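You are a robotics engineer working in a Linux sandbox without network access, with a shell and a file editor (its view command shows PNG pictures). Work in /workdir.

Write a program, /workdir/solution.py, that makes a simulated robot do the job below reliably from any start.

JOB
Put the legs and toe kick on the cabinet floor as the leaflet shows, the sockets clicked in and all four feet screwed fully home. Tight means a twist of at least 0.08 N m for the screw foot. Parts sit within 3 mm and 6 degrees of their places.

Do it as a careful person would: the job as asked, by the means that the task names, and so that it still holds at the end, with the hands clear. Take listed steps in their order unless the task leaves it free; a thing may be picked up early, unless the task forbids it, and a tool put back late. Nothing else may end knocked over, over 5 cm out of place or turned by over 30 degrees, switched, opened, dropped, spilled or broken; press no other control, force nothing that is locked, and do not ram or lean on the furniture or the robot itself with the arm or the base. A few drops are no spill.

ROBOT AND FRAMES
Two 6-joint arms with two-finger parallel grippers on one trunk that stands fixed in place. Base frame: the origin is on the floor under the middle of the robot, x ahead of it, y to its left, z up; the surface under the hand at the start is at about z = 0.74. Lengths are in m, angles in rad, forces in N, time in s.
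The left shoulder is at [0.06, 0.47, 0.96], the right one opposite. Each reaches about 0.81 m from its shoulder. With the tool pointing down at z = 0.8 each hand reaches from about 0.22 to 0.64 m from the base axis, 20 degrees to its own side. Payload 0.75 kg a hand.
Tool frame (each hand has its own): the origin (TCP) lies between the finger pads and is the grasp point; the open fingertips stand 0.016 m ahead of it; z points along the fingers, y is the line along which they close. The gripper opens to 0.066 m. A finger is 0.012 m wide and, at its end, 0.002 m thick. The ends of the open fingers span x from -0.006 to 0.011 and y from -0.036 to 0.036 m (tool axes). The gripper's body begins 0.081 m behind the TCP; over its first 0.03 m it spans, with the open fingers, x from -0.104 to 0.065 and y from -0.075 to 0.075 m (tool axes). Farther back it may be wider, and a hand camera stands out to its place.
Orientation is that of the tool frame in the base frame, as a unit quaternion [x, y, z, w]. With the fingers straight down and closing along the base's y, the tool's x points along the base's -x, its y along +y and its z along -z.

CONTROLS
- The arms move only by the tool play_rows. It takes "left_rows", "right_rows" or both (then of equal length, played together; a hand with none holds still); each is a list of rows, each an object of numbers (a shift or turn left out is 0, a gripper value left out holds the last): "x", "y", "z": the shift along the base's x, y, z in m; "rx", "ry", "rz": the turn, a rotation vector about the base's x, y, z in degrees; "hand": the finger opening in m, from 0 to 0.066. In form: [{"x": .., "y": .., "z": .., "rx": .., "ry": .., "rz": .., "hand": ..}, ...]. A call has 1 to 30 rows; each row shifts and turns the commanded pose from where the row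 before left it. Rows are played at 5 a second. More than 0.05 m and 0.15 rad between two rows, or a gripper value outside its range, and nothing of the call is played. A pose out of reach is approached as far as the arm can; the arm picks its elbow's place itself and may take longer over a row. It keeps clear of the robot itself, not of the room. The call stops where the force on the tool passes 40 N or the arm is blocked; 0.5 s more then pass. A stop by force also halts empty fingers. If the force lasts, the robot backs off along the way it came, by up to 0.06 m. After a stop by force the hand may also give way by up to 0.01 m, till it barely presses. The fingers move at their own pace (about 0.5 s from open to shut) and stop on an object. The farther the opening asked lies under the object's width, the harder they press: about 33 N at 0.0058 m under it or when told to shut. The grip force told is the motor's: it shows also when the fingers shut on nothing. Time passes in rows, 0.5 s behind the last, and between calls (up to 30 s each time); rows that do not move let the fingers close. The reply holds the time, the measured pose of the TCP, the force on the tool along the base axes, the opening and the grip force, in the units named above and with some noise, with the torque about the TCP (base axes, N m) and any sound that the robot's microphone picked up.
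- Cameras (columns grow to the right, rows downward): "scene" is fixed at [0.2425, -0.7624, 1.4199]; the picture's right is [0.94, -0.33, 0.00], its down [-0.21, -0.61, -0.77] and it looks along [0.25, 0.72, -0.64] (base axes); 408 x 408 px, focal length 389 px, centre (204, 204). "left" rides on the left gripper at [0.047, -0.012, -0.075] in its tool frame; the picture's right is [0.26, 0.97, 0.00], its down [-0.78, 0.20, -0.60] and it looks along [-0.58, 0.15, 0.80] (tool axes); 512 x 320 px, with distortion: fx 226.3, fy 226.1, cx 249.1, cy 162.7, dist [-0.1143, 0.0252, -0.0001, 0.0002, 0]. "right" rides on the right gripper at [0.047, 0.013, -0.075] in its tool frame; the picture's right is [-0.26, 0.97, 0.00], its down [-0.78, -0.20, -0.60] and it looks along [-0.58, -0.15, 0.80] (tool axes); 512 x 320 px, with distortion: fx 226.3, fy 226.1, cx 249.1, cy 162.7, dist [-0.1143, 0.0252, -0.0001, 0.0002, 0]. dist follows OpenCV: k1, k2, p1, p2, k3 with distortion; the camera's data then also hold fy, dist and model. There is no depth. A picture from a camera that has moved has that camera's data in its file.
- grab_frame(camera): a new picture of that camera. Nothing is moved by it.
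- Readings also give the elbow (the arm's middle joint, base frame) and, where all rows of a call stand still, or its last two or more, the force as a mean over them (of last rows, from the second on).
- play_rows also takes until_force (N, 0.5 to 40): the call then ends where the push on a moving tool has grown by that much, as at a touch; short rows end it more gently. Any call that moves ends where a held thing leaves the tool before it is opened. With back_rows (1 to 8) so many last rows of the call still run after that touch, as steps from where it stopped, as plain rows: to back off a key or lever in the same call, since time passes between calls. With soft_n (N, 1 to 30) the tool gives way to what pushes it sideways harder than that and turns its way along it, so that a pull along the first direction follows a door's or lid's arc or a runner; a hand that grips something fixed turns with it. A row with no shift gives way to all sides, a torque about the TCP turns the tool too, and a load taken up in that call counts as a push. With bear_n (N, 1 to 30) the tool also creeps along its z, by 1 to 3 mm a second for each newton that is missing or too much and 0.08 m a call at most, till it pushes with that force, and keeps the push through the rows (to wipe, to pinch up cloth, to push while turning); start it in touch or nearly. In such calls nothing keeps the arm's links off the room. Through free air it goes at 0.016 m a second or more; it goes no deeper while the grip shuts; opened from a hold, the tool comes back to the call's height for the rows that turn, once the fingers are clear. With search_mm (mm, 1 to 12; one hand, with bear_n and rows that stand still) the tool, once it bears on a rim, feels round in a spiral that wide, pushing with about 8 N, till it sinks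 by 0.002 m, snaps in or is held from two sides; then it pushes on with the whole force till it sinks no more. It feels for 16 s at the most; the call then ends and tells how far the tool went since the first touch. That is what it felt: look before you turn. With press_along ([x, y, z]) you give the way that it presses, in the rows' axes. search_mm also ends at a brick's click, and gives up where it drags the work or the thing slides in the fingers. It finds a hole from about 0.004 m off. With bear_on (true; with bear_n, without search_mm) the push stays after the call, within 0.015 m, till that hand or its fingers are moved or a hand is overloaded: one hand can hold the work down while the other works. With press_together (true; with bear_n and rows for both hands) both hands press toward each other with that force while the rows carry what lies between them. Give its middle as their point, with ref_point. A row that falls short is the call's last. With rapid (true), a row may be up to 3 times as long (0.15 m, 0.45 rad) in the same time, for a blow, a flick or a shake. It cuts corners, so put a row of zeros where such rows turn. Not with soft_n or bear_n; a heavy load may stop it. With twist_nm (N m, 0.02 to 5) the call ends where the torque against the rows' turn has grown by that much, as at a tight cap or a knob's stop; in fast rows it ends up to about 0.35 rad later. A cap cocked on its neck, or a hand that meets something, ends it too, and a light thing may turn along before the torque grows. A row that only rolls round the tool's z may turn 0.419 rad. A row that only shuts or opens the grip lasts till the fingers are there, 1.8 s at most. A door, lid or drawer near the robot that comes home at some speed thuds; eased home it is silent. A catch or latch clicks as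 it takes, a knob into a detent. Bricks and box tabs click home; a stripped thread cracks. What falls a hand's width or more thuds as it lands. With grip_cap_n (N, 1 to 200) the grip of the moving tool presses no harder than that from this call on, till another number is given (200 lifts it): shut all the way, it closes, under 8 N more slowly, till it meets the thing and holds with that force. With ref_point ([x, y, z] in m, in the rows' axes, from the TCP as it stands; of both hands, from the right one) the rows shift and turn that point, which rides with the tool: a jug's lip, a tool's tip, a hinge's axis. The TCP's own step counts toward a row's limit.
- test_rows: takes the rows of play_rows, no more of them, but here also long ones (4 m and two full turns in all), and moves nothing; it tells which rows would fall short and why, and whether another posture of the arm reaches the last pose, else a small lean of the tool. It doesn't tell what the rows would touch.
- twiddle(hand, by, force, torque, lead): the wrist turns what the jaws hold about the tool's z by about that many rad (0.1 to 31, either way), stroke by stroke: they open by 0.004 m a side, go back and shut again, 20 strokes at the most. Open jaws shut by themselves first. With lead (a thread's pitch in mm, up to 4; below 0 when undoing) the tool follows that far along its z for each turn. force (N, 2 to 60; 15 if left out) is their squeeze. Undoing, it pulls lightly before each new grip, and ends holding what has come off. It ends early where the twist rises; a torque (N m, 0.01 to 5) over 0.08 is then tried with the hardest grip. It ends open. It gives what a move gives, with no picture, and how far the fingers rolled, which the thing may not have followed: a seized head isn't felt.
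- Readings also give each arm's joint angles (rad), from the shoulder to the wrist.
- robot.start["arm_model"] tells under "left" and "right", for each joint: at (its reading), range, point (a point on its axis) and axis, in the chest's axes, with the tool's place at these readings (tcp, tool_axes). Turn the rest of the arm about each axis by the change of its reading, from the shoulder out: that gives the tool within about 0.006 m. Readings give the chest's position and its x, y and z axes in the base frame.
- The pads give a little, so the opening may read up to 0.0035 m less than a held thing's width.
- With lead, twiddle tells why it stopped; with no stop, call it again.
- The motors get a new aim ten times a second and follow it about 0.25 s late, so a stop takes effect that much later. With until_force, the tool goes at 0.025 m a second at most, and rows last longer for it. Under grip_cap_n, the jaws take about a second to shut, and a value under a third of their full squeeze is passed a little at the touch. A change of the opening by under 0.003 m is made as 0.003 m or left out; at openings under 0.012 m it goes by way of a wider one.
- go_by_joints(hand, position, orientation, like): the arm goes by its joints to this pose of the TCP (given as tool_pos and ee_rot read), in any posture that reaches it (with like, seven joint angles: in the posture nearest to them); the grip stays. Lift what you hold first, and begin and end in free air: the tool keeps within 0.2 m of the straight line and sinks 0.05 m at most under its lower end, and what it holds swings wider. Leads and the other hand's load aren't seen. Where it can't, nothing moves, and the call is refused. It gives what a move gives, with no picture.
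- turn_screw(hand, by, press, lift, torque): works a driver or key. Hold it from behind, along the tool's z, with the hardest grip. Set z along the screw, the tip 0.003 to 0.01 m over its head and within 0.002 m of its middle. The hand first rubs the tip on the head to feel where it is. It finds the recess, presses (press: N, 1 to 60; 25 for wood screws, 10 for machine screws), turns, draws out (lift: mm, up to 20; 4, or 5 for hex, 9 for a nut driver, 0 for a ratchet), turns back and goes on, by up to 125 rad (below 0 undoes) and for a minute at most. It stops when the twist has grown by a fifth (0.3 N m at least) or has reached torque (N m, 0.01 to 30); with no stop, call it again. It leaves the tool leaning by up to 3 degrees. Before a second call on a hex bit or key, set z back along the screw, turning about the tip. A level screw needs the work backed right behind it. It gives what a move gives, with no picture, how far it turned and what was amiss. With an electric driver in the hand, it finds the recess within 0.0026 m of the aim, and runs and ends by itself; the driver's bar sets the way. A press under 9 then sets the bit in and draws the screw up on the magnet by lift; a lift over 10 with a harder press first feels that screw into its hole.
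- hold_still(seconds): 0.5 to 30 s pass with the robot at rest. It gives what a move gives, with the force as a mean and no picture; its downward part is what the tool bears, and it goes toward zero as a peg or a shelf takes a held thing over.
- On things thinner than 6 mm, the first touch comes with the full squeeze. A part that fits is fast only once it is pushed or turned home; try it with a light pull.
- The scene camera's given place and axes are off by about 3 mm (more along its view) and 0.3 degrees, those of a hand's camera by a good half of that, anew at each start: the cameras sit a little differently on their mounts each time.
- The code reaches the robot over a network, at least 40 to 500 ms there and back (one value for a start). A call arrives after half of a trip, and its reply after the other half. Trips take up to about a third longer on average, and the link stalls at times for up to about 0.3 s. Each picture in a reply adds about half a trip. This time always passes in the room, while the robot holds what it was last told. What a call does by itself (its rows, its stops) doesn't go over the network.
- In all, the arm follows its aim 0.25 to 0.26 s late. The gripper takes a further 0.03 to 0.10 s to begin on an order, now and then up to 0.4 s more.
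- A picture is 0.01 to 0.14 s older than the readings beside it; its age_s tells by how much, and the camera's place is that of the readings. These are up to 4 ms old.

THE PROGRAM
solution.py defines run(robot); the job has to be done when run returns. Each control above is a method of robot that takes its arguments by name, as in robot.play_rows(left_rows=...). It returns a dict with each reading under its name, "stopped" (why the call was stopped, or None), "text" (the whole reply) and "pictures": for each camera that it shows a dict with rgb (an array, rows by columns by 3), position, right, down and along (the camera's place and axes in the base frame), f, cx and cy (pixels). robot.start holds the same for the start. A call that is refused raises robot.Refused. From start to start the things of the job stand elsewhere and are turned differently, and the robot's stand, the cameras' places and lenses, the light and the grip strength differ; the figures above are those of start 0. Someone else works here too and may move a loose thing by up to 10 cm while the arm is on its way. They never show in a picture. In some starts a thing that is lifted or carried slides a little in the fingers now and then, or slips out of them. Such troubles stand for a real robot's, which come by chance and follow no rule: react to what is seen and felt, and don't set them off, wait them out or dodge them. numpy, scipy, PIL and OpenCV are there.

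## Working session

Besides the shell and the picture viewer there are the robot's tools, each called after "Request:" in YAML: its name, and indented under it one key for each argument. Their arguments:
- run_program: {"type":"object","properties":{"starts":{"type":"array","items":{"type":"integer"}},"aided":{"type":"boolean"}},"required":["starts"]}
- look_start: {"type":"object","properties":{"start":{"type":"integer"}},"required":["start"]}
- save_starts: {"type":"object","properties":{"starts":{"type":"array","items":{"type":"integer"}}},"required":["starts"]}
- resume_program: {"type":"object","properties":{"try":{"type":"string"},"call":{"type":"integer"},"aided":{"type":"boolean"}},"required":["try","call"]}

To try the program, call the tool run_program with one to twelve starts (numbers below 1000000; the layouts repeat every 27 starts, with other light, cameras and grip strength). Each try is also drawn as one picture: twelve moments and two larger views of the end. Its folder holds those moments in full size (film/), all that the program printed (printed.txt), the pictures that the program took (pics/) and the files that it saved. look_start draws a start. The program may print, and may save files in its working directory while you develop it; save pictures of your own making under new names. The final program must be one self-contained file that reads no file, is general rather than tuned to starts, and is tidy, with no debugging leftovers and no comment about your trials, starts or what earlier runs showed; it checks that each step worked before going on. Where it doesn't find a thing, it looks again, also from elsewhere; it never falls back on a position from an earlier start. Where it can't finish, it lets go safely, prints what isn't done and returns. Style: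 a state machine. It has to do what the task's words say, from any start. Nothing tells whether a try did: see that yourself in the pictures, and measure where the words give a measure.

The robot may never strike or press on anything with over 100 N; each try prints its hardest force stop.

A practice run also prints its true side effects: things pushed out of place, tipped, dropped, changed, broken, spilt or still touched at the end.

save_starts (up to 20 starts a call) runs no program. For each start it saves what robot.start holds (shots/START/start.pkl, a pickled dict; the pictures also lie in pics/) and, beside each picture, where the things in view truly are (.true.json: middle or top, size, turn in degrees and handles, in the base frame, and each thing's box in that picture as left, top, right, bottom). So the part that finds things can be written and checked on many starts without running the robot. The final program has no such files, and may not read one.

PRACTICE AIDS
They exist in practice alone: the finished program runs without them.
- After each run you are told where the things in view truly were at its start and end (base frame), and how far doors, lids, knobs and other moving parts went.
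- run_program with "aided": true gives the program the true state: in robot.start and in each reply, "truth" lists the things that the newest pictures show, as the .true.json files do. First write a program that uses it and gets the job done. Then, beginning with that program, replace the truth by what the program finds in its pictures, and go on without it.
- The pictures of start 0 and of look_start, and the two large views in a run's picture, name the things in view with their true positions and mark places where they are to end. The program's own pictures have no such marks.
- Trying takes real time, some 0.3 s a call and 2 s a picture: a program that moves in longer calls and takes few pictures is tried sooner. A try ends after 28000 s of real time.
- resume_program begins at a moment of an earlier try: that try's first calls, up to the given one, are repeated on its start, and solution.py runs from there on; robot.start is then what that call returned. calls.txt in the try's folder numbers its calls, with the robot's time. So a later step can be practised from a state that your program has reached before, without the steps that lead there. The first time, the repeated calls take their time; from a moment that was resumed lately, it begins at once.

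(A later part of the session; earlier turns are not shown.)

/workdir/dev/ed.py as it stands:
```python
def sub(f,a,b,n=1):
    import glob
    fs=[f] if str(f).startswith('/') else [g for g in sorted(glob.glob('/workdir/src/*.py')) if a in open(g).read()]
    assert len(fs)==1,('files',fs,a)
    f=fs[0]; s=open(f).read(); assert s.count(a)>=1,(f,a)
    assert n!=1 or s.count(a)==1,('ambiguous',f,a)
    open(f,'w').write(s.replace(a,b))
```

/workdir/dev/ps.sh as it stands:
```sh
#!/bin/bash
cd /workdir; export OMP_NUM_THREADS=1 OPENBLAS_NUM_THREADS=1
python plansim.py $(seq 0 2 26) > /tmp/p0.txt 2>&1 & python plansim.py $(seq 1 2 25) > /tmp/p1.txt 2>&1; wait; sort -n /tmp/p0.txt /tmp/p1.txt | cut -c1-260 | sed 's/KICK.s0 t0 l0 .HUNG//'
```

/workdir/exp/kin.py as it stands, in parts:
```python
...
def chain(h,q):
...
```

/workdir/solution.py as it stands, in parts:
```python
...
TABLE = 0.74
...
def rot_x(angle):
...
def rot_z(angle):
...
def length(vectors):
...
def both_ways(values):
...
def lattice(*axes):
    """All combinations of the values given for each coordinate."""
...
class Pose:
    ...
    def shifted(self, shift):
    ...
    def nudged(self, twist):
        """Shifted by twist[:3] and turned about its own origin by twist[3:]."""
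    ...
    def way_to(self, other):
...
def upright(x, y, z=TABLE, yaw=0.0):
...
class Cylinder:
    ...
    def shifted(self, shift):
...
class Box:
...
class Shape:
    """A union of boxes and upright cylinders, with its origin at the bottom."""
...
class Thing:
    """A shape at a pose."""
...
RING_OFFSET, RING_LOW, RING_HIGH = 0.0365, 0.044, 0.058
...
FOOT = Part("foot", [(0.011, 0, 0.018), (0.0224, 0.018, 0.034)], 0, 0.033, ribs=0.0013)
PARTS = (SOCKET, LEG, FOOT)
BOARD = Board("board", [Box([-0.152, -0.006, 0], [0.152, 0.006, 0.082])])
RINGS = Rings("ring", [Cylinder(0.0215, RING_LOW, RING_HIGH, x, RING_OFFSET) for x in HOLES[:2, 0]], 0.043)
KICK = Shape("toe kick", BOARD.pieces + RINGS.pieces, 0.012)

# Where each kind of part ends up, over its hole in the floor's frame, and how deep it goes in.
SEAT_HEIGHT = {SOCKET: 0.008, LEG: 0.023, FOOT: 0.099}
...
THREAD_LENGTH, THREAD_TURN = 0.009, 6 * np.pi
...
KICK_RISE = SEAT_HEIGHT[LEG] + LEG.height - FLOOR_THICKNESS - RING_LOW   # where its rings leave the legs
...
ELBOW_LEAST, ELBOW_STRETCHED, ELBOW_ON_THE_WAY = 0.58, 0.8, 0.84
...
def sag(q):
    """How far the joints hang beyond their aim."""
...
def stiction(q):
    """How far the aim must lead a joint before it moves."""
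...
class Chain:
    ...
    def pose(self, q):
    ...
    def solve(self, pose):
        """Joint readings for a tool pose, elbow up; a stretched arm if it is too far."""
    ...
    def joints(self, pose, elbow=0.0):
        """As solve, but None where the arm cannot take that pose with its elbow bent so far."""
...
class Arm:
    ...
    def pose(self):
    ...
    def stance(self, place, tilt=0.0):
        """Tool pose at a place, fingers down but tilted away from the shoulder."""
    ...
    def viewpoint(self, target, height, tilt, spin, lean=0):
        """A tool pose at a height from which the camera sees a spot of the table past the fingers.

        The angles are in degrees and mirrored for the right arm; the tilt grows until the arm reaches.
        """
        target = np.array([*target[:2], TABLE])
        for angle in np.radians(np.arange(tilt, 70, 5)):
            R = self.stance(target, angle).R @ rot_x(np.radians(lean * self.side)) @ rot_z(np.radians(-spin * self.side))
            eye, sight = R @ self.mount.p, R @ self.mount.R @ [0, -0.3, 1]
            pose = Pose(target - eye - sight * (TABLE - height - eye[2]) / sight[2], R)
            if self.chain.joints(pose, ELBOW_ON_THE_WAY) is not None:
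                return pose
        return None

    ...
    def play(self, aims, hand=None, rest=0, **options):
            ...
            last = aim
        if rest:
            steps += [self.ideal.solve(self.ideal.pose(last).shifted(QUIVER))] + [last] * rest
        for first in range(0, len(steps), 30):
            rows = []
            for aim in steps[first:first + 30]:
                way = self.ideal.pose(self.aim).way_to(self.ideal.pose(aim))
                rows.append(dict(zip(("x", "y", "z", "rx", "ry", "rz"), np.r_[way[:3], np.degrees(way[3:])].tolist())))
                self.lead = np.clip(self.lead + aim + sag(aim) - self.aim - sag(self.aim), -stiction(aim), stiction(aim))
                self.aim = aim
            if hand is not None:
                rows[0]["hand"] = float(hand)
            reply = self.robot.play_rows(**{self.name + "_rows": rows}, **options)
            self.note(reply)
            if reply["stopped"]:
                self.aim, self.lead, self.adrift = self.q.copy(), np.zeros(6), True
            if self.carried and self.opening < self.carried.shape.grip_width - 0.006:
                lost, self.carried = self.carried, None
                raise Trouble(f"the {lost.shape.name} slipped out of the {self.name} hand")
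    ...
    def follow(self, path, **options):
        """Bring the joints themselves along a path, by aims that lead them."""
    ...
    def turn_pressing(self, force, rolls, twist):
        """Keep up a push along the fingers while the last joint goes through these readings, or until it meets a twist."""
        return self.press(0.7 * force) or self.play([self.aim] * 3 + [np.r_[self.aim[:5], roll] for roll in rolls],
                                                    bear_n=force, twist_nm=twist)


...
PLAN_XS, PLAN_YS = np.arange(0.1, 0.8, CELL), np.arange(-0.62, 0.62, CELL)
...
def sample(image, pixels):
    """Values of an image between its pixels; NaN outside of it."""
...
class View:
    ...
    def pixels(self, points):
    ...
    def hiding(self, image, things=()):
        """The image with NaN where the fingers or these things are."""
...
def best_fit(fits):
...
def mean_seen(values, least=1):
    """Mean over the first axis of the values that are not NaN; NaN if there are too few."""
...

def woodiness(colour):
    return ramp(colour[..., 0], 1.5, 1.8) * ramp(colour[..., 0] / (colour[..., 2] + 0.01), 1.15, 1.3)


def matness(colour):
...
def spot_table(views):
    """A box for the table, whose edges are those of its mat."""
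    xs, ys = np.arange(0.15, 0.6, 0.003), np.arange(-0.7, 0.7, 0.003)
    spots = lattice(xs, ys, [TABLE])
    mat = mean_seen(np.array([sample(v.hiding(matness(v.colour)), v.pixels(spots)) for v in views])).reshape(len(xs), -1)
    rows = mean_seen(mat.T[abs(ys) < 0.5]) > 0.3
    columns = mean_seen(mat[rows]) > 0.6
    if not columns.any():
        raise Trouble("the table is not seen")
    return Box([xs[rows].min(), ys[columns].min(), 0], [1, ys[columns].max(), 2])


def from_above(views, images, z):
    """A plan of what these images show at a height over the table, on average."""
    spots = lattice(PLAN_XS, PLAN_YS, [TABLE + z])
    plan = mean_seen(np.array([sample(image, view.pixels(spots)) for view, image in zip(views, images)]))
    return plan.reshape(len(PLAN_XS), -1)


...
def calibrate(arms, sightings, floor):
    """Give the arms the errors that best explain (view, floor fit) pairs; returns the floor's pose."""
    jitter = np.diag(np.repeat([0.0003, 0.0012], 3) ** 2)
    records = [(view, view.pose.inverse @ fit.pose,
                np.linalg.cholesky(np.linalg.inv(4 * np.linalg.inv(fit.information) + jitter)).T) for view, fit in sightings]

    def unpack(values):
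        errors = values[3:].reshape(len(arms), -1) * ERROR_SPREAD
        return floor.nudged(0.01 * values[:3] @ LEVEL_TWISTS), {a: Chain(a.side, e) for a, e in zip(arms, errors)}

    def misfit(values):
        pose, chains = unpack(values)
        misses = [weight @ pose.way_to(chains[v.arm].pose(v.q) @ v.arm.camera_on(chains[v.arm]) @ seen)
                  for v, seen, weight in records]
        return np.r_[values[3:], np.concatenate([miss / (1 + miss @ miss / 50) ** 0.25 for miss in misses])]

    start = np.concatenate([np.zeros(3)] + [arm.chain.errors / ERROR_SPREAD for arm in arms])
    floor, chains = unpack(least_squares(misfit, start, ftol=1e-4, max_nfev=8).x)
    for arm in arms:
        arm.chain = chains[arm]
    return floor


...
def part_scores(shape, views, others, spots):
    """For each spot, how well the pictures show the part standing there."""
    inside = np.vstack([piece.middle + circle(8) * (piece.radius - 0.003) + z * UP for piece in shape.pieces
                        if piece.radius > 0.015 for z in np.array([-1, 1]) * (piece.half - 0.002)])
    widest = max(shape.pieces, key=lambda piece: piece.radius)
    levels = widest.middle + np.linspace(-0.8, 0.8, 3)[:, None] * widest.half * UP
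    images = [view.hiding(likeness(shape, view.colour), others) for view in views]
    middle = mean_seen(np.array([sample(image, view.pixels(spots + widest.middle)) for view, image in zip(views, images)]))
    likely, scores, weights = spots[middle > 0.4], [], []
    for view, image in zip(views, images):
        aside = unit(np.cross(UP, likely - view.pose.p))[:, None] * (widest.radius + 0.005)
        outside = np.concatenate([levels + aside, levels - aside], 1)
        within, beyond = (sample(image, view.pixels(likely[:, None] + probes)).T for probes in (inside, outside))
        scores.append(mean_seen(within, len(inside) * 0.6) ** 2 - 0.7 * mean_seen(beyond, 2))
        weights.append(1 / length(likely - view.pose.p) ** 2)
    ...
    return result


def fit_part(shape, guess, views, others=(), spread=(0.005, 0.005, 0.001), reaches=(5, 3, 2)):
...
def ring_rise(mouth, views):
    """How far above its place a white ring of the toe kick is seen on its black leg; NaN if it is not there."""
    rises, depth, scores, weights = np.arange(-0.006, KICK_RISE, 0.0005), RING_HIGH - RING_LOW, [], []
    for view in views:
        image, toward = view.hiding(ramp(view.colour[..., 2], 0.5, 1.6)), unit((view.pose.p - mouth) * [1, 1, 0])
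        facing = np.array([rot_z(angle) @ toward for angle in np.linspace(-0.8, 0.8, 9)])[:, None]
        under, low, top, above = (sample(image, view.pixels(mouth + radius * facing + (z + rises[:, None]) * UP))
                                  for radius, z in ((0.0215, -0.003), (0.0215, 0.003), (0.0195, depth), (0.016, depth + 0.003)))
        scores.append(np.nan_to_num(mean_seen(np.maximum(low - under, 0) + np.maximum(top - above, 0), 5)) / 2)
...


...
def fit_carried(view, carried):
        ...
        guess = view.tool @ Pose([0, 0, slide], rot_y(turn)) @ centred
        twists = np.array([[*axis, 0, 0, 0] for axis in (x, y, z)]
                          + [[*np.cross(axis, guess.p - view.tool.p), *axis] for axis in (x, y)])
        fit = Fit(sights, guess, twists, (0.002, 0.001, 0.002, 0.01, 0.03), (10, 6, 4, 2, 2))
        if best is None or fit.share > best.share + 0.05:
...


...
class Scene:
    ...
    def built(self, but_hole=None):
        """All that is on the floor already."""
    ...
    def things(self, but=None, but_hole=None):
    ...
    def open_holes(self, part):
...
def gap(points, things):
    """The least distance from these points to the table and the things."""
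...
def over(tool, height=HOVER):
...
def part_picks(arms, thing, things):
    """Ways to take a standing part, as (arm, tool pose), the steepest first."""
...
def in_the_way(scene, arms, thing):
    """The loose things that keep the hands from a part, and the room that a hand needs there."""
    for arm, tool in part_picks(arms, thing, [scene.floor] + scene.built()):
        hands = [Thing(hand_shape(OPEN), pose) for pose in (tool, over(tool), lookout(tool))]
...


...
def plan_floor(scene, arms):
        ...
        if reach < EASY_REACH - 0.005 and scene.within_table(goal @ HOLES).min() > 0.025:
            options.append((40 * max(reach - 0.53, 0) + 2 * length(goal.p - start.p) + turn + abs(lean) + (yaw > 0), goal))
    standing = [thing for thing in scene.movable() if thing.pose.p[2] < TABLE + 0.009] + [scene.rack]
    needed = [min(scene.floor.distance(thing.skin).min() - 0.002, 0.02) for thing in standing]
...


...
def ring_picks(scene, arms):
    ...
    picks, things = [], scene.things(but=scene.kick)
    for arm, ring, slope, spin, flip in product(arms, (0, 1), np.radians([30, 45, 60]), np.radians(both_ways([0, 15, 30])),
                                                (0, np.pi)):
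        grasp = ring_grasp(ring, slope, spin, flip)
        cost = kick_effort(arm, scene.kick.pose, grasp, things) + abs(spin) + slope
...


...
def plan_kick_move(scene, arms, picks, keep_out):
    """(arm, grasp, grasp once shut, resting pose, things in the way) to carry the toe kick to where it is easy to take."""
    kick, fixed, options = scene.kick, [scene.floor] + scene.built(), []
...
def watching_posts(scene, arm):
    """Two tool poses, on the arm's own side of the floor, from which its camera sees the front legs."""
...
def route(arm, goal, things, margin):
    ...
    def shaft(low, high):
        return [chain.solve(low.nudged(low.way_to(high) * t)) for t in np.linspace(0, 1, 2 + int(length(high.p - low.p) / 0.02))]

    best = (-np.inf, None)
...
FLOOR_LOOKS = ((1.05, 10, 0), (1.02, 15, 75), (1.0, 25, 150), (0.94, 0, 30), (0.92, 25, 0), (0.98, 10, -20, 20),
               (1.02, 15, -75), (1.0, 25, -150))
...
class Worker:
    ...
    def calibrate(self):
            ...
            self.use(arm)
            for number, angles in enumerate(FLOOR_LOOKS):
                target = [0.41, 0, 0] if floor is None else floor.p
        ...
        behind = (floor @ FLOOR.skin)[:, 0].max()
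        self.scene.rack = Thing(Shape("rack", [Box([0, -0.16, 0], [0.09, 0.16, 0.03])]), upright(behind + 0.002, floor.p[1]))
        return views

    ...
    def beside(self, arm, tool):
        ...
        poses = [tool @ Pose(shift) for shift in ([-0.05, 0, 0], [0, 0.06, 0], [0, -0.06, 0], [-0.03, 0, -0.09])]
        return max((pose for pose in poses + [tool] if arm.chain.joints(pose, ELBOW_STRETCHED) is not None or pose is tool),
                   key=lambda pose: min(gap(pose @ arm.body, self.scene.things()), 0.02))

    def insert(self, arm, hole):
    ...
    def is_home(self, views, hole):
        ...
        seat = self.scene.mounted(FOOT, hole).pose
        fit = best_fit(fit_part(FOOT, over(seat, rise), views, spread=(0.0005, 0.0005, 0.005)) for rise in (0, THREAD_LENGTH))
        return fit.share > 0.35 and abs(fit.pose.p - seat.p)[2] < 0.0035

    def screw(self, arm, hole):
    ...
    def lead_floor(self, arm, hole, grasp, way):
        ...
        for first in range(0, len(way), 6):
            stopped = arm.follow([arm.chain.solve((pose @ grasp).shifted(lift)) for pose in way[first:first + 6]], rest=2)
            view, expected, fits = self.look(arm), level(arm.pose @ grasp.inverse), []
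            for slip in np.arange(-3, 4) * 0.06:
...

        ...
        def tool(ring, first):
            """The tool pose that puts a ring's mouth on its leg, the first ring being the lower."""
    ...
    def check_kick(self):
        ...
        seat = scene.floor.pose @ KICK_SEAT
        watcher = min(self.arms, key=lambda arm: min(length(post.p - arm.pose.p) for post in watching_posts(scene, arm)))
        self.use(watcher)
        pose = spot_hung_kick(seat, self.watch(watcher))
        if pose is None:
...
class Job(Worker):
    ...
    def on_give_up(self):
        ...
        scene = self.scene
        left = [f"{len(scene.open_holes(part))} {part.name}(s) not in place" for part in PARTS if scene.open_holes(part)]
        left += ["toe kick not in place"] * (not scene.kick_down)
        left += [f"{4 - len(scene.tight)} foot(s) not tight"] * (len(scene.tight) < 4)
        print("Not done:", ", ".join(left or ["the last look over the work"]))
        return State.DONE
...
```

```bash
cd /workdir; cp -r src src_bak5; python - <<'E'
exec(open('/workdir/dev/ed.py').read())
sub(0,"""            R = self.stance(target, angle).R @ rot_x(np.radians(lean * self.side)) @ rot_z(np.radians(-spin * self.side))
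""","""            R = self.stance(target, angle).R @ twist
""")
sub(0,"""        target = np.array([*target[:2], TABLE])
        for angle""","""        target = np.array([*target[:2], TABLE])
        twist = rot_x(np.radians(lean * self.side)) @ rot_z(np.radians(-spin * self.side))
        for angle""")
sub(0,"""                self.lead = np.clip(self.lead + aim + sag(aim) - self.aim - sag(self.aim), -stiction(aim), stiction(aim))
                self.aim = aim
""","""                lead = self.lead + aim + sag(aim) - self.aim - sag(self.aim)
                self.aim, self.lead = aim, np.clip(lead, -stiction(aim), stiction(aim))
""")
sub(0,'''"""Keep up a push along the fingers while the last joint goes through these readings, or until it meets a twist."""''',
'''"""Push along the fingers while the last joint goes through these readings, or until it meets a twist."""''')
sub(0,"""    mat = mean_seen(np.array([sample(v.hiding(matness(v.colour)), v.pixels(spots)) for v in views])).reshape(len(xs), -1)
""","""    mat = seen_at(views, [view.hiding(matness(view.colour)) for view in views], spots).reshape(len(xs), -1)
""")
sub(0,'''def woodiness(colour):''','''def seen_at(views, images, points):
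    """What the images of these views show at some points, on average."""
    return mean_seen(np.array([sample(image, view.pixels(points)) for view, image in zip(views, images)]))


def woodiness(colour):''')
sub(0,"""    spots = lattice(PLAN_XS, PLAN_YS, [TABLE + z])
    plan = mean_seen(np.array([sample(image, view.pixels(spots)) for view, image in zip(views, images)]))
    return plan.reshape(len(PLAN_XS), -1)
""","""    return seen_at(views, images, lattice(PLAN_XS, PLAN_YS, [TABLE + z])).reshape(len(PLAN_XS), -1)
""")
sub(0,"""    middle = mean_seen(np.array([sample(image, view.pixels(spots + widest.middle)) for view, image in zip(views, images)]))
""","""    middle = seen_at(views, images, spots + widest.middle)
""")
sub(0,"""                np.linalg.cholesky(np.linalg.inv(4 * np.linalg.inv(fit.information) + jitter)).T) for view, fit in sightings]
""","""                np.linalg.cholesky(np.linalg.inv(4 * np.linalg.inv(fit.information) + jitter)).T)
               for view, fit in sightings]
""")
sub(0,"""    rises, depth, scores, weights = np.arange(-0.006, KICK_RISE, 0.0005), RING_HIGH - RING_LOW, [], []
""","""    rises, depth, scores, weights = np.arange(-0.006, KICK_RISE, 0.0005), RING_HIGH - RING_LOW, [], []
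    probes = (0.0215, -0.003), (0.0215, 0.003), (0.0195, depth), (0.016, depth + 0.003)
""")
sub(0,"""for radius, z in ((0.0215, -0.003), (0.0215, 0.003), (0.0195, depth), (0.016, depth + 0.003)))""","""for radius, z in probes)""")
sub(0,"""            options.append((40 * max(reach - 0.53, 0) + 2 * length(goal.p - start.p) + turn + abs(lean) + (yaw > 0), goal))
""","""            cost = 40 * max(reach - 0.53, 0) + 2 * length(goal.p - start.p) + turn + abs(lean) + (yaw > 0)
            options.append((cost, goal))
""")
sub(0,"""    for arm, ring, slope, spin, flip in product(arms, (0, 1), np.radians([30, 45, 60]), np.radians(both_ways([0, 15, 30])),
                                                (0, np.pi)):
""","""    for arm, ring, slope, spin, flip in product(arms, (0, 1), np.radians([30, 45, 60]),
                                                np.radians(both_ways([0, 15, 30])), (0, np.pi)):
""")
sub(0,'''"""(arm, grasp, grasp once shut, resting pose, things in the way) to carry the toe kick to where it is easy to take."""''',
'''"""(arm, grasp, grasp once shut, resting pose, things in the way) to carry the toe kick into easy reach."""''')
sub(0,"""        return [chain.solve(low.nudged(low.way_to(high) * t)) for t in np.linspace(0, 1, 2 + int(length(high.p - low.p) / 0.02))]
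""","""        shares = np.linspace(0, 1, 2 + int(length(high.p - low.p) / 0.02))
        return [chain.solve(low.nudged(low.way_to(high) * share)) for share in shares]
""")
sub(0,"""        self.scene.rack = Thing(Shape("rack", [Box([0, -0.16, 0], [0.09, 0.16, 0.03])]), upright(behind + 0.002, floor.p[1]))
""","""        self.scene.rack = Thing(RACK, upright(behind + 0.002, floor.p[1]))
""")
sub(0,"""KICK = Shape("toe kick", BOARD.pieces + RINGS.pieces, 0.012)
""","""KICK = Shape("toe kick", BOARD.pieces + RINGS.pieces, 0.012)
RACK = Shape("rack", [Box([0, -0.16, 0], [0.09, 0.16, 0.03])])   # room left to the toe kick's rack, behind the floor
""")
sub(0,"""        return max((pose for pose in poses + [tool] if arm.chain.joints(pose, ELBOW_STRETCHED) is not None or pose is tool),
                   key=lambda pose: min(gap(pose @ arm.body, self.scene.things()), 0.02))
""","""        poses = [pose for pose in poses if arm.chain.joints(pose, ELBOW_STRETCHED) is not None]
        return max(poses + [tool], key=lambda pose: min(gap(pose @ arm.body, self.scene.things()), 0.02))
""")
sub(0,"""        fit = best_fit(fit_part(FOOT, over(seat, rise), views, spread=(0.0005, 0.0005, 0.005)) for rise in (0, THREAD_LENGTH))
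""","""        fit = best_fit(fit_part(FOOT, over(seat, rise), views, spread=(0.0005, 0.0005, 0.005))
                       for rise in (0, THREAD_LENGTH))
""")
sub(0,"""            stopped = arm.follow([arm.chain.solve((pose @ grasp).shifted(lift)) for pose in way[first:first + 6]], rest=2)
""","""            path = [arm.chain.solve((pose @ grasp).shifted(lift)) for pose in way[first:first + 6]]
            stopped = arm.follow(path, rest=2)
""")
sub(0,"""        watcher = min(self.arms, key=lambda arm: min(length(post.p - arm.pose.p) for post in watching_posts(scene, arm)))
""","""        watcher = min(self.arms, key=lambda arm: min(length(post.p - arm.pose.p)
                                                     for post in watching_posts(scene, arm)))
""")
sub(0,"""        left = [f"{len(scene.open_holes(part))} {part.name}(s) not in place" for part in PARTS if scene.open_holes(part)]
        left += ["toe kick not in place"] * (not scene.kick_down)
        left += [f"{4 - len(scene.tight)} foot(s) not tight"] * (len(scene.tight) < 4)
""","""        left = [f"{part.name} not in place ({len(holes)} of 4)" for part in PARTS if (holes := scene.open_holes(part))]
        if not scene.kick_down:
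            left.append("toe kick not in place")
        if len(scene.tight) < 4:
            left.append(f"foot not tight ({4 - len(scene.tight)} of 4)")
""")
sub(0,"for number, angles in enumerate(FLOOR_LOOKS):","for angles in FLOOR_LOOKS:")
sub(0,"    for arm, tool in part_picks(arms, thing, [scene.floor] + scene.built()):","    for _, tool in part_picks(arms, thing, [scene.floor] + scene.built()):")
sub(0,"""        twists = np.array([[*axis, 0, 0, 0] for axis in (x, y, z)]
                          + [[*np.cross(axis, guess.p - view.tool.p), *axis] for axis in (x, y)])
""","""        twists = np.array([[*along, 0, 0, 0] for along in (x, y, z)]
                          + [[*np.cross(about, guess.p - view.tool.p), *about] for about in (x, y)])
""")
E
awk 'length>120{print FILENAME":"FNR":"length": "$0}' src/*.py; python mk.py clean; python -c "
import ast;ast.parse(open('solution.py').read())"; grep -n "#" solution.py | grep -v "^.*# ---" | cut -c1-170; grep -n "open(\|pickle\|truth\|print(" solution.py; wc solution.py; bash dev/ps.sh | grep -c FAIL
```

```text
211:        self.ribs = ribs   # how far the true outline strays from that of the pieces
345:RACK = Shape("rack", [Box([0, -0.16, 0], [0.09, 0.16, 0.03])])   # room left to the toe kick's rack, behind the floor
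347:# Where each kind of part ends up, over its hole in the floor's frame, and how deep it goes in.
352:KICK_RISE = SEAT_HEIGHT[LEG] + LEG.height - FLOOR_THICKNESS - RING_LOW   # where its rings leave the legs
363:# The straighter the elbow, the larger is the force that the joints' friction reads as.
367:QUIVER = 0.001 * UP    # a row that shifts this little makes the arm take up small turns in full
369:# How far the true arm may differ from its readings: joint zeros, bending under its own weight,
370:# link lengths, lean and place of the shoulder, place and aim of the camera.
452:        self.carried = None  # a Thing whose pose is in the tool frame
456:        self.adrift = True   # the commanded pose is not known exactly, as after a stop
650:# Pixels within which edges are sought, round by round; a wide search may catch on a neighbour's edge.
1029:            if roll:   # a fallen one may also lie with an edge on something
1060:HOVER = 0.055          # how high the hand stands over a grasp to look at it
1061:EASY_REACH = 0.555     # from the shoulder, for work with the fingers straight down
1063:OVER_PARTS = TABLE + 0.125   # an empty hand at this height clears any standing part, known or not
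1065:STRAINED = 10.0        # the effort of a stretched arm, which is a last resort
1075:        self.placed = set()       # (part, hole) that are in their place
1076:        self.turned = [0.0] * 4   # how far each foot has been screwed
1077:        self.tight = set()        # holes whose foot is tight
1078:        self.kick_hung = self.kick_down = False   # it is on the legs; it was seen to be all the way down
1462:# Looks at the floor for the calibration: height, tilt, spin, lean.
1465:# Looks at an arm's own half of the table: spot, height, tilt, spin.
1472:# Offsets to try in turn where a thing does not go in.
1486:        self.origin = None   # poses of the tool and of the carried thing when that was taken
2000:        except Exception as trouble:   # also a refused call, or a picture that nothing can be made of
2001:            print(f"{self.state.name}: {trouble}")
2084:        print("Not done:", ", ".join(left or ["the last look over the work"]))
  2192  12249 103261 solution.py
0
```

Request:
run_program:
  starts: [66,67,68,69,70,71,72,73,74,75,76,77]

```text
start 66: the program ran to its end; ended at 2198 s after 953 calls; force stops 0; side effects: none; picture: runs/056_start66/film.png
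truly, at the start (base frame, m): cabinet floor middle [0.402, 0.027, 0.749], turned -91.0 degrees; cabinet leg middle [0.469, 0.373, 0.782], turned 86.0 degrees; cabinet leg middle [0.487, 0.229, 0.782], turned -178.0 degrees; cabinet leg middle [0.633, 0.209, 0.782], turned 65.0 degrees; cabinet leg middle [0.621, -0.307, 0.782], turned 38.0 degrees; toe kick middle [0.587, -0.008, 0.781], turned -90.0 degrees; leg socket middle [0.331, 0.268, 0.76], turned -81.0 degrees; leg socket middle [0.658, 0.314, 0.76], turned -109.0 degrees; leg socket middle [0.386, 0.424, 0.76], turned -82.0 degrees; leg socket middle [0.562, 0.324, 0.76], turned 165.0 degrees; screw foot middle [0.427, -0.214, 0.757], turned -119.0 degrees; screw foot middle [0.531, -0.396, 0.757], turned 13.0 degrees; screw foot middle [0.338, -0.324, 0.757], turned 13.0 degrees; screw foot middle [0.531, -0.268, 0.757], turned -14.0 degrees
truly, at the end (base frame, m): cabinet floor middle [0.366, -0.001, 0.749], turned -93.0 degrees; cabinet leg middle [0.322, 0.112, 0.806], turned -57.0 degrees; cabinet leg middle [0.452, 0.104, 0.806], turned 63.0 degrees; cabinet leg middle [0.31, -0.108, 0.806], turned 40.0 degrees; cabinet leg middle [0.44, -0.115, 0.806], turned -34.0 degrees; toe kick middle [0.305, 0.002, 0.799], turned -93.0 degrees; leg socket middle [0.322, 0.112, 0.768], turned -110.0 degrees; leg socket middle [0.31, -0.108, 0.768], turned -168.0 degrees; leg socket middle [0.44, -0.115, 0.768], turned -84.0 degrees; leg socket middle [0.452, 0.105, 0.768], turned 60.0 degrees; screw foot middle [0.44, -0.115, 0.847], turned 154.0 degrees; screw foot middle [0.452, 0.104, 0.847], turned -136.0 degrees; screw foot middle [0.31, -0.108, 0.847], turned 31.0 degrees; screw foot middle [0.322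, 0.112, 0.847], turned -150.0 degrees
SOCKETS: the socket is not where it was
FEET: a foot does not get tight

start 67: the program ran to its end; ended at 1711 s after 788 calls; force stops 0; side effects: none; picture: runs/056_start67/film.png
truly, at the start (base frame, m): cabinet floor middle [0.423, 0.09, 0.749], turned -84.0 degrees; cabinet leg middle [0.381, 0.421, 0.782], turned -131.0 degrees; cabinet leg middle [0.65, 0.324, 0.782], turned -14.0 degrees; cabinet leg middle [0.418, -0.161, 0.782], turned -82.0 degrees; cabinet leg middle [0.511, -0.18, 0.782], turned -150.0 degrees; toe kick middle [0.621, 0.07, 0.781], turned -90.0 degrees; leg socket middle [0.379, 0.348, 0.76], turned 9.0 degrees; leg socket middle [0.578, 0.351, 0.76], turned 90.0 degrees; leg socket middle [0.511, 0.479, 0.76], turned 153.0 degrees; leg socket middle [0.388, 0.532, 0.76], turned -3.0 degrees; screw foot middle [0.339, -0.15, 0.757], turned 95.0 degrees; screw foot middle [0.399, -0.245, 0.757], turned -119.0 degrees; screw foot middle [0.561, -0.261, 0.757], turned 82.0 degrees; screw foot middle [0.321, -0.217, 0.757], turned 93.0 degrees
truly, at the end (base frame, m): cabinet floor middle [0.357, 0.049, 0.749], turned -98.0 degrees; cabinet leg middle [0.323, 0.165, 0.806], turned 97.0 degrees; cabinet leg middle [0.452, 0.147, 0.806], turned -152.0 degrees; cabinet leg middle [0.421, -0.071, 0.806], turned -112.0 degrees; cabinet leg middle [0.292, -0.052, 0.806], turned -155.0 degrees; toe kick middle [0.297, 0.058, 0.799], turned -98.0 degrees; leg socket middle [0.323, 0.165, 0.768], turned 3.0 degrees; leg socket middle [0.452, 0.147, 0.768], turned -32.0 degrees; leg socket middle [0.292, -0.052, 0.768], turned 95.0 degrees; leg socket middle [0.42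, -0.071, 0.768], turned -28.0 degrees; screw foot middle [0.292, -0.052, 0.847], turned 58.0 degrees; screw foot middle [0.421, -0.071, 0.847], turned -143.0 degrees; screw foot middle [0.452, 0.147, 0.847], turned -81.0 degrees; screw foot middle [0.323, 0.165, 0.847], turned -57.0 degrees

start 68: the program ran to its end; ended at 1738 s after 837 calls; force stops 1, the hardest at 40 N; side effects: none; picture: runs/056_start68/film.png
truly, at the start (base frame, m): cabinet floor middle [0.416, -0.041, 0.749], turned -93.0 degrees; cabinet leg middle [0.665, 0.255, 0.782], turned -25.0 degrees; cabinet leg middle [0.499, 0.407, 0.782], turned -123.0 degrees; cabinet leg middle [0.57, -0.319, 0.782], turned -159.0 degrees; cabinet leg middle [0.567, -0.239, 0.782], turned -149.0 degrees; toe kick middle [0.621, -0.03, 0.781], turned -90.0 degrees; leg socket middle [0.67, 0.337, 0.76], turned 69.0 degrees; leg socket middle [0.382, 0.394, 0.76], turned 146.0 degrees; leg socket middle [0.58, 0.189, 0.76], turned -127.0 degrees; leg socket middle [0.383, 0.272, 0.76], turned -116.0 degrees; screw foot middle [0.312, -0.336, 0.757], turned -160.0 degrees; screw foot middle [0.462, -0.27, 0.757], turned -77.0 degrees; screw foot middle [0.44, -0.369, 0.757], turned 155.0 degrees; screw foot middle [0.663, -0.332, 0.757], turned 135.0 degrees
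truly, at the end (base frame, m): cabinet floor middle [0.358, 0.006, 0.749], turned -90.0 degrees; cabinet leg middle [0.308, 0.116, 0.806], turned 159.0 degrees; cabinet leg middle [0.439, 0.116, 0.806], turned 118.0 degrees; cabinet leg middle [0.308, -0.104, 0.806], turned -130.0 degrees; cabinet leg middle [0.438, -0.104, 0.806], turned -92.0 degrees; toe kick middle [0.297, 0.006, 0.799], turned -90.0 degrees; leg socket middle [0.438, -0.104, 0.768], turned 89.0 degrees; leg socket middle [0.438, 0.116, 0.768], turned 50.0 degrees; leg socket middle [0.308, -0.103, 0.768], turned -156.0 degrees; leg socket middle [0.308, 0.117, 0.768], turned -148.0 degrees; screw foot middle [0.308, -0.104, 0.847], turned -171.0 degrees; screw foot middle [0.438, -0.104, 0.847], turned -31.0 degrees; screw foot middle [0.308, 0.116, 0.847], turned -55.0 degrees; screw foot middle [0.439, 0.116, 0.847], turned 161.0 degrees
SOCKETS: the socket is not where it was

start 69: the program ran to its end; ended at 4647 s after 1735 calls; force stops 0; side effects: none; picture: runs/056_start69/film.png
truly, at the start (base frame, m): cabinet floor middle [0.47, -0.055, 0.749], turned -101.0 degrees; cabinet leg middle [0.484, 0.177, 0.782], turned -70.0 degrees; cabinet leg middle [0.435, 0.387, 0.782], turned -122.0 degrees; cabinet leg middle [0.491, -0.401, 0.782], turned 106.0 degrees; cabinet leg middle [0.534, -0.339, 0.782], turned 173.0 degrees; toe kick middle [0.671, -0.08, 0.781], turned -90.0 degrees; leg socket middle [0.338, 0.27, 0.76], turned 72.0 degrees; leg socket middle [0.511, 0.249, 0.76], turned 102.0 degrees; leg socket middle [0.618, 0.195, 0.76], turned -130.0 degrees; leg socket middle [0.669, 0.28, 0.76], turned -92.0 degrees; screw foot middle [0.389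, -0.296, 0.757], turned -80.0 degrees; screw foot middle [0.622, -0.373, 0.757], turned 14.0 degrees; screw foot middle [0.404, -0.386, 0.757], turned 157.0 degrees; screw foot middle [0.699, -0.333, 0.757], turned -113.0 degrees
truly, at the end (base frame, m): cabinet floor middle [0.387, -0.012, 0.749], turned -94.0 degrees; cabinet leg middle [0.474, 0.093, 0.806], turned -169.0 degrees; cabinet leg middle [0.344, 0.101, 0.806], turned 6.0 degrees; cabinet leg middle [0.331, -0.119, 0.806], turned 24.0 degrees; cabinet leg middle [0.461, -0.126, 0.806], turned -136.0 degrees; toe kick middle [0.327, -0.008, 0.799], turned -93.0 degrees; leg socket middle [0.474, 0.093, 0.768], turned -11.0 degrees; leg socket middle [0.344, 0.101, 0.768], turned 119.0 degrees; leg socket middle [0.331, -0.119, 0.768], turned -168.0 degrees; leg socket middle [0.46, -0.127, 0.768], turned -75.0 degrees; screw foot middle [0.461, -0.126, 0.847], turned -40.0 degrees; screw foot middle [0.567, -0.436, 0.757], turned -37.0 degrees; screw foot middle [0.339, 0.093, 0.865], turned 97.0 degrees; screw foot middle [0.331, -0.119, 0.847], turned 101.0 degrees
KICK: the toe kick is not where it was
KICK: the toe kick is not where it was
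FEET: the foot does not go in
FEET: the foot does not go in
FEET: the foot does not go in
FEET: the right hand missed the foot
FEET: the foot does not go in
FEET: the right hand missed the foot
FEET: the right hand missed the foot
FEET: the foot slipped out of the right hand
FEET: the foot is not in its seat
FEET: the left hand missed the foot
FEET: the foot is not in its seat
FEET: the foot is not in its seat
FEET: the foot is not in its seat
Not done: foot not in place (1 of 4), foot not tight (2 of 4)

start 70: the program ran to its end; ended at 1988 s after 835 calls; force stops 0; side effects: none; picture: runs/056_start70/film.png
truly, at the start (base frame, m): cabinet floor middle [0.426, -0.073, 0.749], turned -89.0 degrees; cabinet leg middle [0.476, 0.208, 0.782], turned 150.0 degrees; cabinet leg middle [0.486, 0.13, 0.782], turned -101.0 degrees; cabinet leg middle [0.745, -0.327, 0.782], turned 9.0 degrees; cabinet leg middle [0.444, -0.299, 0.782], turned -170.0 degrees; toe kick middle [0.621, -0.08, 0.781], turned -90.0 degrees; leg socket middle [0.301, 0.162, 0.76], turned -74.0 degrees; leg socket middle [0.453, 0.286, 0.76], turned 173.0 degrees; leg socket middle [0.393, 0.193, 0.76], turned -20.0 degrees; leg socket middle [0.604, 0.203, 0.76], turned -117.0 degrees; screw foot middle [0.324, -0.335, 0.757], turned 121.0 degrees; screw foot middle [0.317, -0.521, 0.757], turned -104.0 degrees; screw foot middle [0.419, -0.389, 0.757], turned -165.0 degrees; screw foot middle [0.55, -0.404, 0.757], turned 145.0 degrees
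truly, at the end (base frame, m): cabinet floor middle [0.341, -0.055, 0.749], turned -78.0 degrees; cabinet leg middle [0.269, 0.041, 0.806], turned 72.0 degrees; cabinet leg middle [0.396, 0.069, 0.806], turned 162.0 degrees; cabinet leg middle [0.316, -0.174, 0.806], turned -80.0 degrees; cabinet leg middle [0.443, -0.146, 0.806], turned 34.0 degrees; toe kick middle [0.282, -0.068, 0.799], turned -78.0 degrees; leg socket middle [0.269, 0.041, 0.768], turned -64.0 degrees; leg socket middle [0.396, 0.069, 0.768], turned 104.0 degrees; leg socket middle [0.316, -0.174, 0.768], turned -32.0 degrees; leg socket middle [0.443, -0.146, 0.768], turned -74.0 degrees; screw foot middle [0.316, -0.174, 0.847], turned 77.0 degrees; screw foot middle [0.396, 0.069, 0.847], turned 132.0 degrees; screw foot middle [0.443, -0.146, 0.847], turned 51.0 degrees; screw foot middle [0.269, 0.041, 0.847], turned 27.0 degrees

start 71: the program ran to its end; ended at 1742 s after 796 calls; force stops 0; side effects: none; picture: runs/056_start71/film.png
truly, at the start (base frame, m): cabinet floor middle [0.485, -0.049, 0.749], turned -91.0 degrees; cabinet leg middle [0.462, 0.164, 0.782], turned 18.0 degrees; cabinet leg middle [0.398, 0.169, 0.782], turned 21.0 degrees; cabinet leg middle [0.36, -0.461, 0.782], turned -175.0 degrees; cabinet leg middle [0.575, -0.341, 0.782], turned -122.0 degrees; toe kick middle [0.716, -0.093, 0.781], turned -83.0 degrees; leg socket middle [0.722, 0.288, 0.76], turned 101.0 degrees; leg socket middle [0.611, 0.384, 0.76], turned 167.0 degrees; leg socket middle [0.558, 0.209, 0.76], turned 95.0 degrees; leg socket middle [0.486, 0.405, 0.76], turned -153.0 degrees; screw foot middle [0.352, -0.331, 0.757], turned -109.0 degrees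; screw foot middle [0.493, -0.295, 0.757], turned -175.0 degrees; screw foot middle [0.554, -0.47, 0.757], turned 0.0 degrees; screw foot middle [0.665, -0.45, 0.757], turned 24.0 degrees
truly, at the end (base frame, m): cabinet floor middle [0.385, 0.006, 0.749], turned -85.0 degrees; cabinet leg middle [0.454, 0.123, 0.806], turned -148.0 degrees; cabinet leg middle [0.324, 0.11, 0.806], turned -37.0 degrees; cabinet leg middle [0.345, -0.109, 0.806], turned -144.0 degrees; cabinet leg middle [0.475, -0.097, 0.806], turned -52.0 degrees; toe kick middle [0.324, 0.0, 0.799], turned -85.0 degrees; leg socket middle [0.345, -0.109, 0.768], turned 62.0 degrees; leg socket middle [0.474, -0.097, 0.768], turned -166.0 degrees; leg socket middle [0.325, 0.11, 0.768], turned 68.0 degrees; leg socket middle [0.454, 0.123, 0.768], turned 98.0 degrees; screw foot middle [0.345, -0.109, 0.847], turned -102.0 degrees; screw foot middle [0.475, -0.097, 0.847], turned -113.0 degrees; screw foot middle [0.324, 0.11, 0.847], turned -118.0 degrees; screw foot middle [0.454, 0.123, 0.847], turned 82.0 degrees

start 72: the program ran to its end; ended at 2023 s after 883 calls; force stops 0; side effects: none; picture: runs/056_start72/film.png
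truly, at the start (base frame, m): cabinet floor middle [0.421, -0.095, 0.749], turned -96.0 degrees; cabinet leg middle [0.511, 0.138, 0.782], turned -60.0 degrees; cabinet leg middle [0.543, 0.303, 0.782], turned 114.0 degrees; cabinet leg middle [0.604, -0.237, 0.782], turned -16.0 degrees; cabinet leg middle [0.5, -0.46, 0.782], turned 83.0 degrees; toe kick middle [0.662, 0.181, 0.781], turned -107.0 degrees; leg socket middle [0.326, 0.115, 0.76], turned -88.0 degrees; leg socket middle [0.324, 0.251, 0.76], turned -80.0 degrees; leg socket middle [0.43, 0.194, 0.76], turned -89.0 degrees; leg socket middle [0.417, 0.343, 0.76], turned -101.0 degrees; screw foot middle [0.612, -0.405, 0.757], turned -60.0 degrees; screw foot middle [0.348, -0.406, 0.757], turned 26.0 degrees; screw foot middle [0.335, -0.332, 0.757], turned -84.0 degrees; screw foot middle [0.6, -0.315, 0.757], turned -106.0 degrees
truly, at the end (base frame, m): cabinet floor middle [0.362, -0.033, 0.749], turned -91.0 degrees; cabinet leg middle [0.443, 0.076, 0.806], turned -174.0 degrees; cabinet leg middle [0.313, 0.077, 0.806], turned -48.0 degrees; cabinet leg middle [0.311, -0.142, 0.806], turned 120.0 degrees; cabinet leg middle [0.441, -0.144, 0.806], turned 145.0 degrees; toe kick middle [0.302, -0.033, 0.799], turned -90.0 degrees; leg socket middle [0.313, 0.077, 0.768], turned -98.0 degrees; leg socket middle [0.441, -0.144, 0.768], turned -47.0 degrees; leg socket middle [0.311, -0.143, 0.768], turned -128.0 degrees; leg socket middle [0.443, 0.076, 0.768], turned 159.0 degrees; screw foot middle [0.443, 0.076, 0.847], turned 156.0 degrees; screw foot middle [0.313, 0.077, 0.847], turned -123.0 degrees; screw foot middle [0.311, -0.142, 0.847], turned -28.0 degrees; screw foot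 middle [0.441, -0.144, 0.847], turned -61.0 degrees
KICK: the toe kick is not where it was
KICK: the toe kick slipped out of the left hand

start 73: the program ran to its end; ended at 1691 s after 818 calls; force stops 0; side effects: none; picture: runs/056_start73/film.png
truly, at the start (base frame, m): cabinet floor middle [0.391, -0.079, 0.749], turned -90.0 degrees; cabinet leg middle [0.6, 0.202, 0.782], turned -173.0 degrees; cabinet leg middle [0.378, 0.123, 0.782], turned 19.0 degrees; cabinet leg middle [0.296, -0.3, 0.782], turned 14.0 degrees; cabinet leg middle [0.343, -0.415, 0.782], turned -9.0 degrees; toe kick middle [0.621, -0.08, 0.781], turned -90.0 degrees; leg socket middle [0.317, 0.218, 0.76], turned 163.0 degrees; leg socket middle [0.365, 0.386, 0.76], turned -151.0 degrees; leg socket middle [0.509, 0.144, 0.76], turned 143.0 degrees; leg socket middle [0.462, 0.275, 0.76], turned -79.0 degrees; screw foot middle [0.472, -0.334, 0.757], turned 50.0 degrees; screw foot middle [0.39, -0.29, 0.757], turned 101.0 degrees; screw foot middle [0.539, -0.447, 0.757], turned -80.0 degrees; screw foot middle [0.555, -0.311, 0.757], turned 133.0 degrees
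truly, at the end (base frame, m): cabinet floor middle [0.352, -0.012, 0.749], turned -88.0 degrees; cabinet leg middle [0.298, 0.095, 0.806], turned 115.0 degrees; cabinet leg middle [0.428, 0.1, 0.806], turned -102.0 degrees; cabinet leg middle [0.305, -0.124, 0.806], turned -27.0 degrees; cabinet leg middle [0.436, -0.12, 0.806], turned 32.0 degrees; toe kick middle [0.291, -0.014, 0.799], turned -88.0 degrees; leg socket middle [0.298, 0.096, 0.768], turned 153.0 degrees; leg socket middle [0.428, 0.1, 0.768], turned 105.0 degrees; leg socket middle [0.305, -0.124, 0.768], turned 115.0 degrees; leg socket middle [0.435, -0.12, 0.768], turned -52.0 degrees; screw foot middle [0.305, -0.124, 0.847], turned 28.0 degrees; screw foot middle [0.436, -0.12, 0.847], turned 124.0 degrees; screw foot middle [0.428, 0.1, 0.847], turned 97.0 degrees; screw foot middle [0.298, 0.095, 0.847], turned 21.0 degrees

start 74: the program ran to its end; ended at 1782 s after 800 calls; force stops 1, the hardest at 40 N; side effects: none; picture: runs/056_start74/film.png
truly, at the start (base frame, m): cabinet floor middle [0.42, -0.08, 0.749], turned -90.0 degrees; cabinet leg middle [0.448, 0.32, 0.782], turned 2.0 degrees; cabinet leg middle [0.537, 0.221, 0.782], turned 95.0 degrees; cabinet leg middle [0.6, -0.289, 0.782], turned -64.0 degrees; cabinet leg middle [0.321, -0.312, 0.782], turned -26.0 degrees; toe kick middle [0.621, -0.08, 0.781], turned -90.0 degrees; leg socket middle [0.348, 0.152, 0.76], turned 84.0 degrees; leg socket middle [0.36, 0.277, 0.76], turned -54.0 degrees; leg socket middle [0.497, 0.148, 0.76], turned -149.0 degrees; leg socket middle [0.647, 0.196, 0.76], turned 171.0 degrees; screw foot middle [0.401, -0.364, 0.757], turned 14.0 degrees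; screw foot middle [0.311, -0.509, 0.757], turned 80.0 degrees; screw foot middle [0.414, -0.292, 0.757], turned 6.0 degrees; screw foot middle [0.528, -0.323, 0.757], turned 134.0 degrees
truly, at the end (base frame, m): cabinet floor middle [0.352, -0.019, 0.749], turned -89.0 degrees; cabinet leg middle [0.301, 0.09, 0.806], turned -113.0 degrees; cabinet leg middle [0.431, 0.092, 0.806], turned -68.0 degrees; cabinet leg middle [0.434, -0.127, 0.806], turned -153.0 degrees; cabinet leg middle [0.305, -0.129, 0.806], turned -137.0 degrees; toe kick middle [0.292, -0.02, 0.799], turned -89.0 degrees; leg socket middle [0.301, 0.09, 0.768], turned 78.0 degrees; leg socket middle [0.431, 0.093, 0.768], turned -140.0 degrees; leg socket middle [0.304, -0.13, 0.768], turned 134.0 degrees; leg socket middle [0.434, -0.127, 0.768], turned -130.0 degrees; screw foot middle [0.305, -0.129, 0.847], turned -116.0 degrees; screw foot middle [0.431, 0.092, 0.847], turned -93.0 degrees; screw foot middle [0.434, -0.127, 0.847], turned -76.0 degrees; screw foot middle [0.301, 0.09, 0.847], turned -16.0 degrees
FEET: the foot is not where it was

start 75: the program ran to its end; ended at 1795 s after 771 calls; force stops 0; side effects: none; picture: runs/056_start75/film.png
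truly, at the start (base frame, m): cabinet floor middle [0.344, -0.004, 0.749], turned -87.0 degrees; cabinet leg middle [0.447, 0.191, 0.782], turned -106.0 degrees; cabinet leg middle [0.503, 0.282, 0.782], turned -101.0 degrees; cabinet leg middle [0.312, -0.362, 0.782], turned -136.0 degrees; cabinet leg middle [0.365, -0.218, 0.782], turned -129.0 degrees; toe kick middle [0.611, -0.042, 0.781], turned 93.0 degrees; leg socket middle [0.297, 0.418, 0.76], turned 98.0 degrees; leg socket middle [0.289, 0.217, 0.76], turned 23.0 degrees; leg socket middle [0.4, 0.394, 0.76], turned 96.0 degrees; leg socket middle [0.533, 0.188, 0.76], turned 108.0 degrees; screw foot middle [0.455, -0.214, 0.757], turned 82.0 degrees; screw foot middle [0.411, -0.302, 0.757], turned -63.0 degrees; screw foot middle [0.645, -0.254, 0.757], turned 107.0 degrees; screw foot middle [0.432, -0.412, 0.757], turned -94.0 degrees
truly, at the end (base frame, m): cabinet floor middle [0.346, 0.001, 0.749], turned -86.0 degrees; cabinet leg middle [0.419, 0.116, 0.806], turned 137.0 degrees; cabinet leg middle [0.289, 0.107, 0.806], turned 109.0 degrees; cabinet leg middle [0.434, -0.103, 0.806], turned -91.0 degrees; cabinet leg middle [0.305, -0.112, 0.806], turned 112.0 degrees; toe kick middle [0.286, -0.003, 0.799], turned -86.0 degrees; leg socket middle [0.434, -0.103, 0.768], turned 95.0 degrees; leg socket middle [0.289, 0.107, 0.768], turned 14.0 degrees; leg socket middle [0.304, -0.112, 0.768], turned 44.0 degrees; leg socket middle [0.419, 0.116, 0.768], turned 15.0 degrees; screw foot middle [0.434, -0.103, 0.847], turned 120.0 degrees; screw foot middle [0.305, -0.112, 0.847], turned 145.0 degrees; screw foot middle [0.289, 0.107, 0.847], turned 81.0 degrees; screw foot middle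 [0.419, 0.116, 0.847], turned 105.0 degrees

start 76: the program ran to its end; ended at 1789 s after 781 calls; force stops 0; side effects: none; picture: runs/056_start76/film.png
truly, at the start (base frame, m): cabinet floor middle [0.413, -0.048, 0.749], turned -94.0 degrees; cabinet leg middle [0.446, 0.236, 0.782], turned 66.0 degrees; cabinet leg middle [0.304, 0.197, 0.782], turned -88.0 degrees; cabinet leg middle [0.452, -0.521, 0.782], turned -148.0 degrees; cabinet leg middle [0.502, -0.255, 0.782], turned 54.0 degrees; toe kick middle [0.621, -0.08, 0.781], turned -90.0 degrees; leg socket middle [0.538, 0.317, 0.76], turned -127.0 degrees; leg socket middle [0.355, 0.338, 0.76], turned 165.0 degrees; leg socket middle [0.447, 0.308, 0.76], turned -106.0 degrees; leg socket middle [0.523, 0.224, 0.76], turned -84.0 degrees; screw foot middle [0.451, -0.326, 0.757], turned 11.0 degrees; screw foot middle [0.377, -0.405, 0.757], turned -70.0 degrees; screw foot middle [0.603, -0.298, 0.757], turned -117.0 degrees; screw foot middle [0.311, -0.254, 0.757], turned 67.0 degrees
truly, at the end (base frame, m): cabinet floor middle [0.356, -0.008, 0.749], turned -89.0 degrees; cabinet leg middle [0.433, 0.103, 0.806], turned -169.0 degrees; cabinet leg middle [0.303, 0.1, 0.806], turned -127.0 degrees; cabinet leg middle [0.309, -0.119, 0.806], turned -97.0 degrees; cabinet leg middle [0.439, -0.116, 0.806], turned -5.0 degrees; toe kick middle [0.296, -0.01, 0.799], turned -88.0 degrees; leg socket middle [0.439, -0.116, 0.768], turned -114.0 degrees; leg socket middle [0.433, 0.104, 0.768], turned 72.0 degrees; leg socket middle [0.309, -0.12, 0.768], turned -94.0 degrees; leg socket middle [0.303, 0.1, 0.768], turned -117.0 degrees; screw foot middle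 [0.439, -0.116, 0.847], turned -43.0 degrees; screw foot middle [0.433, 0.103, 0.847], turned 10.0 degrees; screw foot middle [0.303, 0.1, 0.847], turned 173.0 degrees; screw foot middle [0.309, -0.119, 0.847], turned 32.0 degrees

start 77: the program ran to its end; ended at 1667 s after 823 calls; force stops 1, the hardest at 40 N; side effects: none; picture: runs/056_start77/film.png
truly, at the start (base frame, m): cabinet floor middle [0.399, -0.019, 0.749], turned -94.0 degrees; cabinet leg middle [0.508, 0.326, 0.782], turned -126.0 degrees; cabinet leg middle [0.642, 0.299, 0.782], turned -31.0 degrees; cabinet leg middle [0.661, -0.276, 0.782], turned 48.0 degrees; cabinet leg middle [0.56, -0.294, 0.782], turned 93.0 degrees; toe kick middle [0.621, 0.02, 0.781], turned -90.0 degrees; leg socket middle [0.617, 0.374, 0.76], turned 117.0 degrees; leg socket middle [0.324, 0.356, 0.76], turned -159.0 degrees; leg socket middle [0.519, 0.23, 0.76], turned -93.0 degrees; leg socket middle [0.519, 0.439, 0.76], turned -74.0 degrees; screw foot middle [0.356, -0.301, 0.757], turned 127.0 degrees; screw foot middle [0.505, -0.376, 0.757], turned 133.0 degrees; screw foot middle [0.6, -0.183, 0.757], turned -176.0 degrees; screw foot middle [0.489, -0.254, 0.757], turned -44.0 degrees
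truly, at the end (base frame, m): cabinet floor middle [0.379, -0.017, 0.749], turned -93.0 degrees; cabinet leg middle [0.464, 0.089, 0.806], turned 86.0 degrees; cabinet leg middle [0.334, 0.095, 0.806], turned 118.0 degrees; cabinet leg middle [0.324, -0.124, 0.806], turned 55.0 degrees; cabinet leg middle [0.454, -0.13, 0.806], turned 166.0 degrees; toe kick middle [0.318, -0.014, 0.799], turned -93.0 degrees; leg socket middle [0.453, -0.13, 0.768], turned 148.0 degrees; leg socket middle [0.324, -0.124, 0.768], turned 155.0 degrees; leg socket middle [0.334, 0.096, 0.768], turned -131.0 degrees; leg socket middle [0.464, 0.089, 0.768], turned 171.0 degrees; screw foot middle [0.324, -0.124, 0.847], turned 90.0 degrees; screw foot middle [0.464, 0.089, 0.847], turned -48.0 degrees; screw foot middle [0.334, 0.095, 0.847], turned 139.0 degrees; screw foot middle [0.454, -0.13, 0.847], turned 19.0 degrees
```

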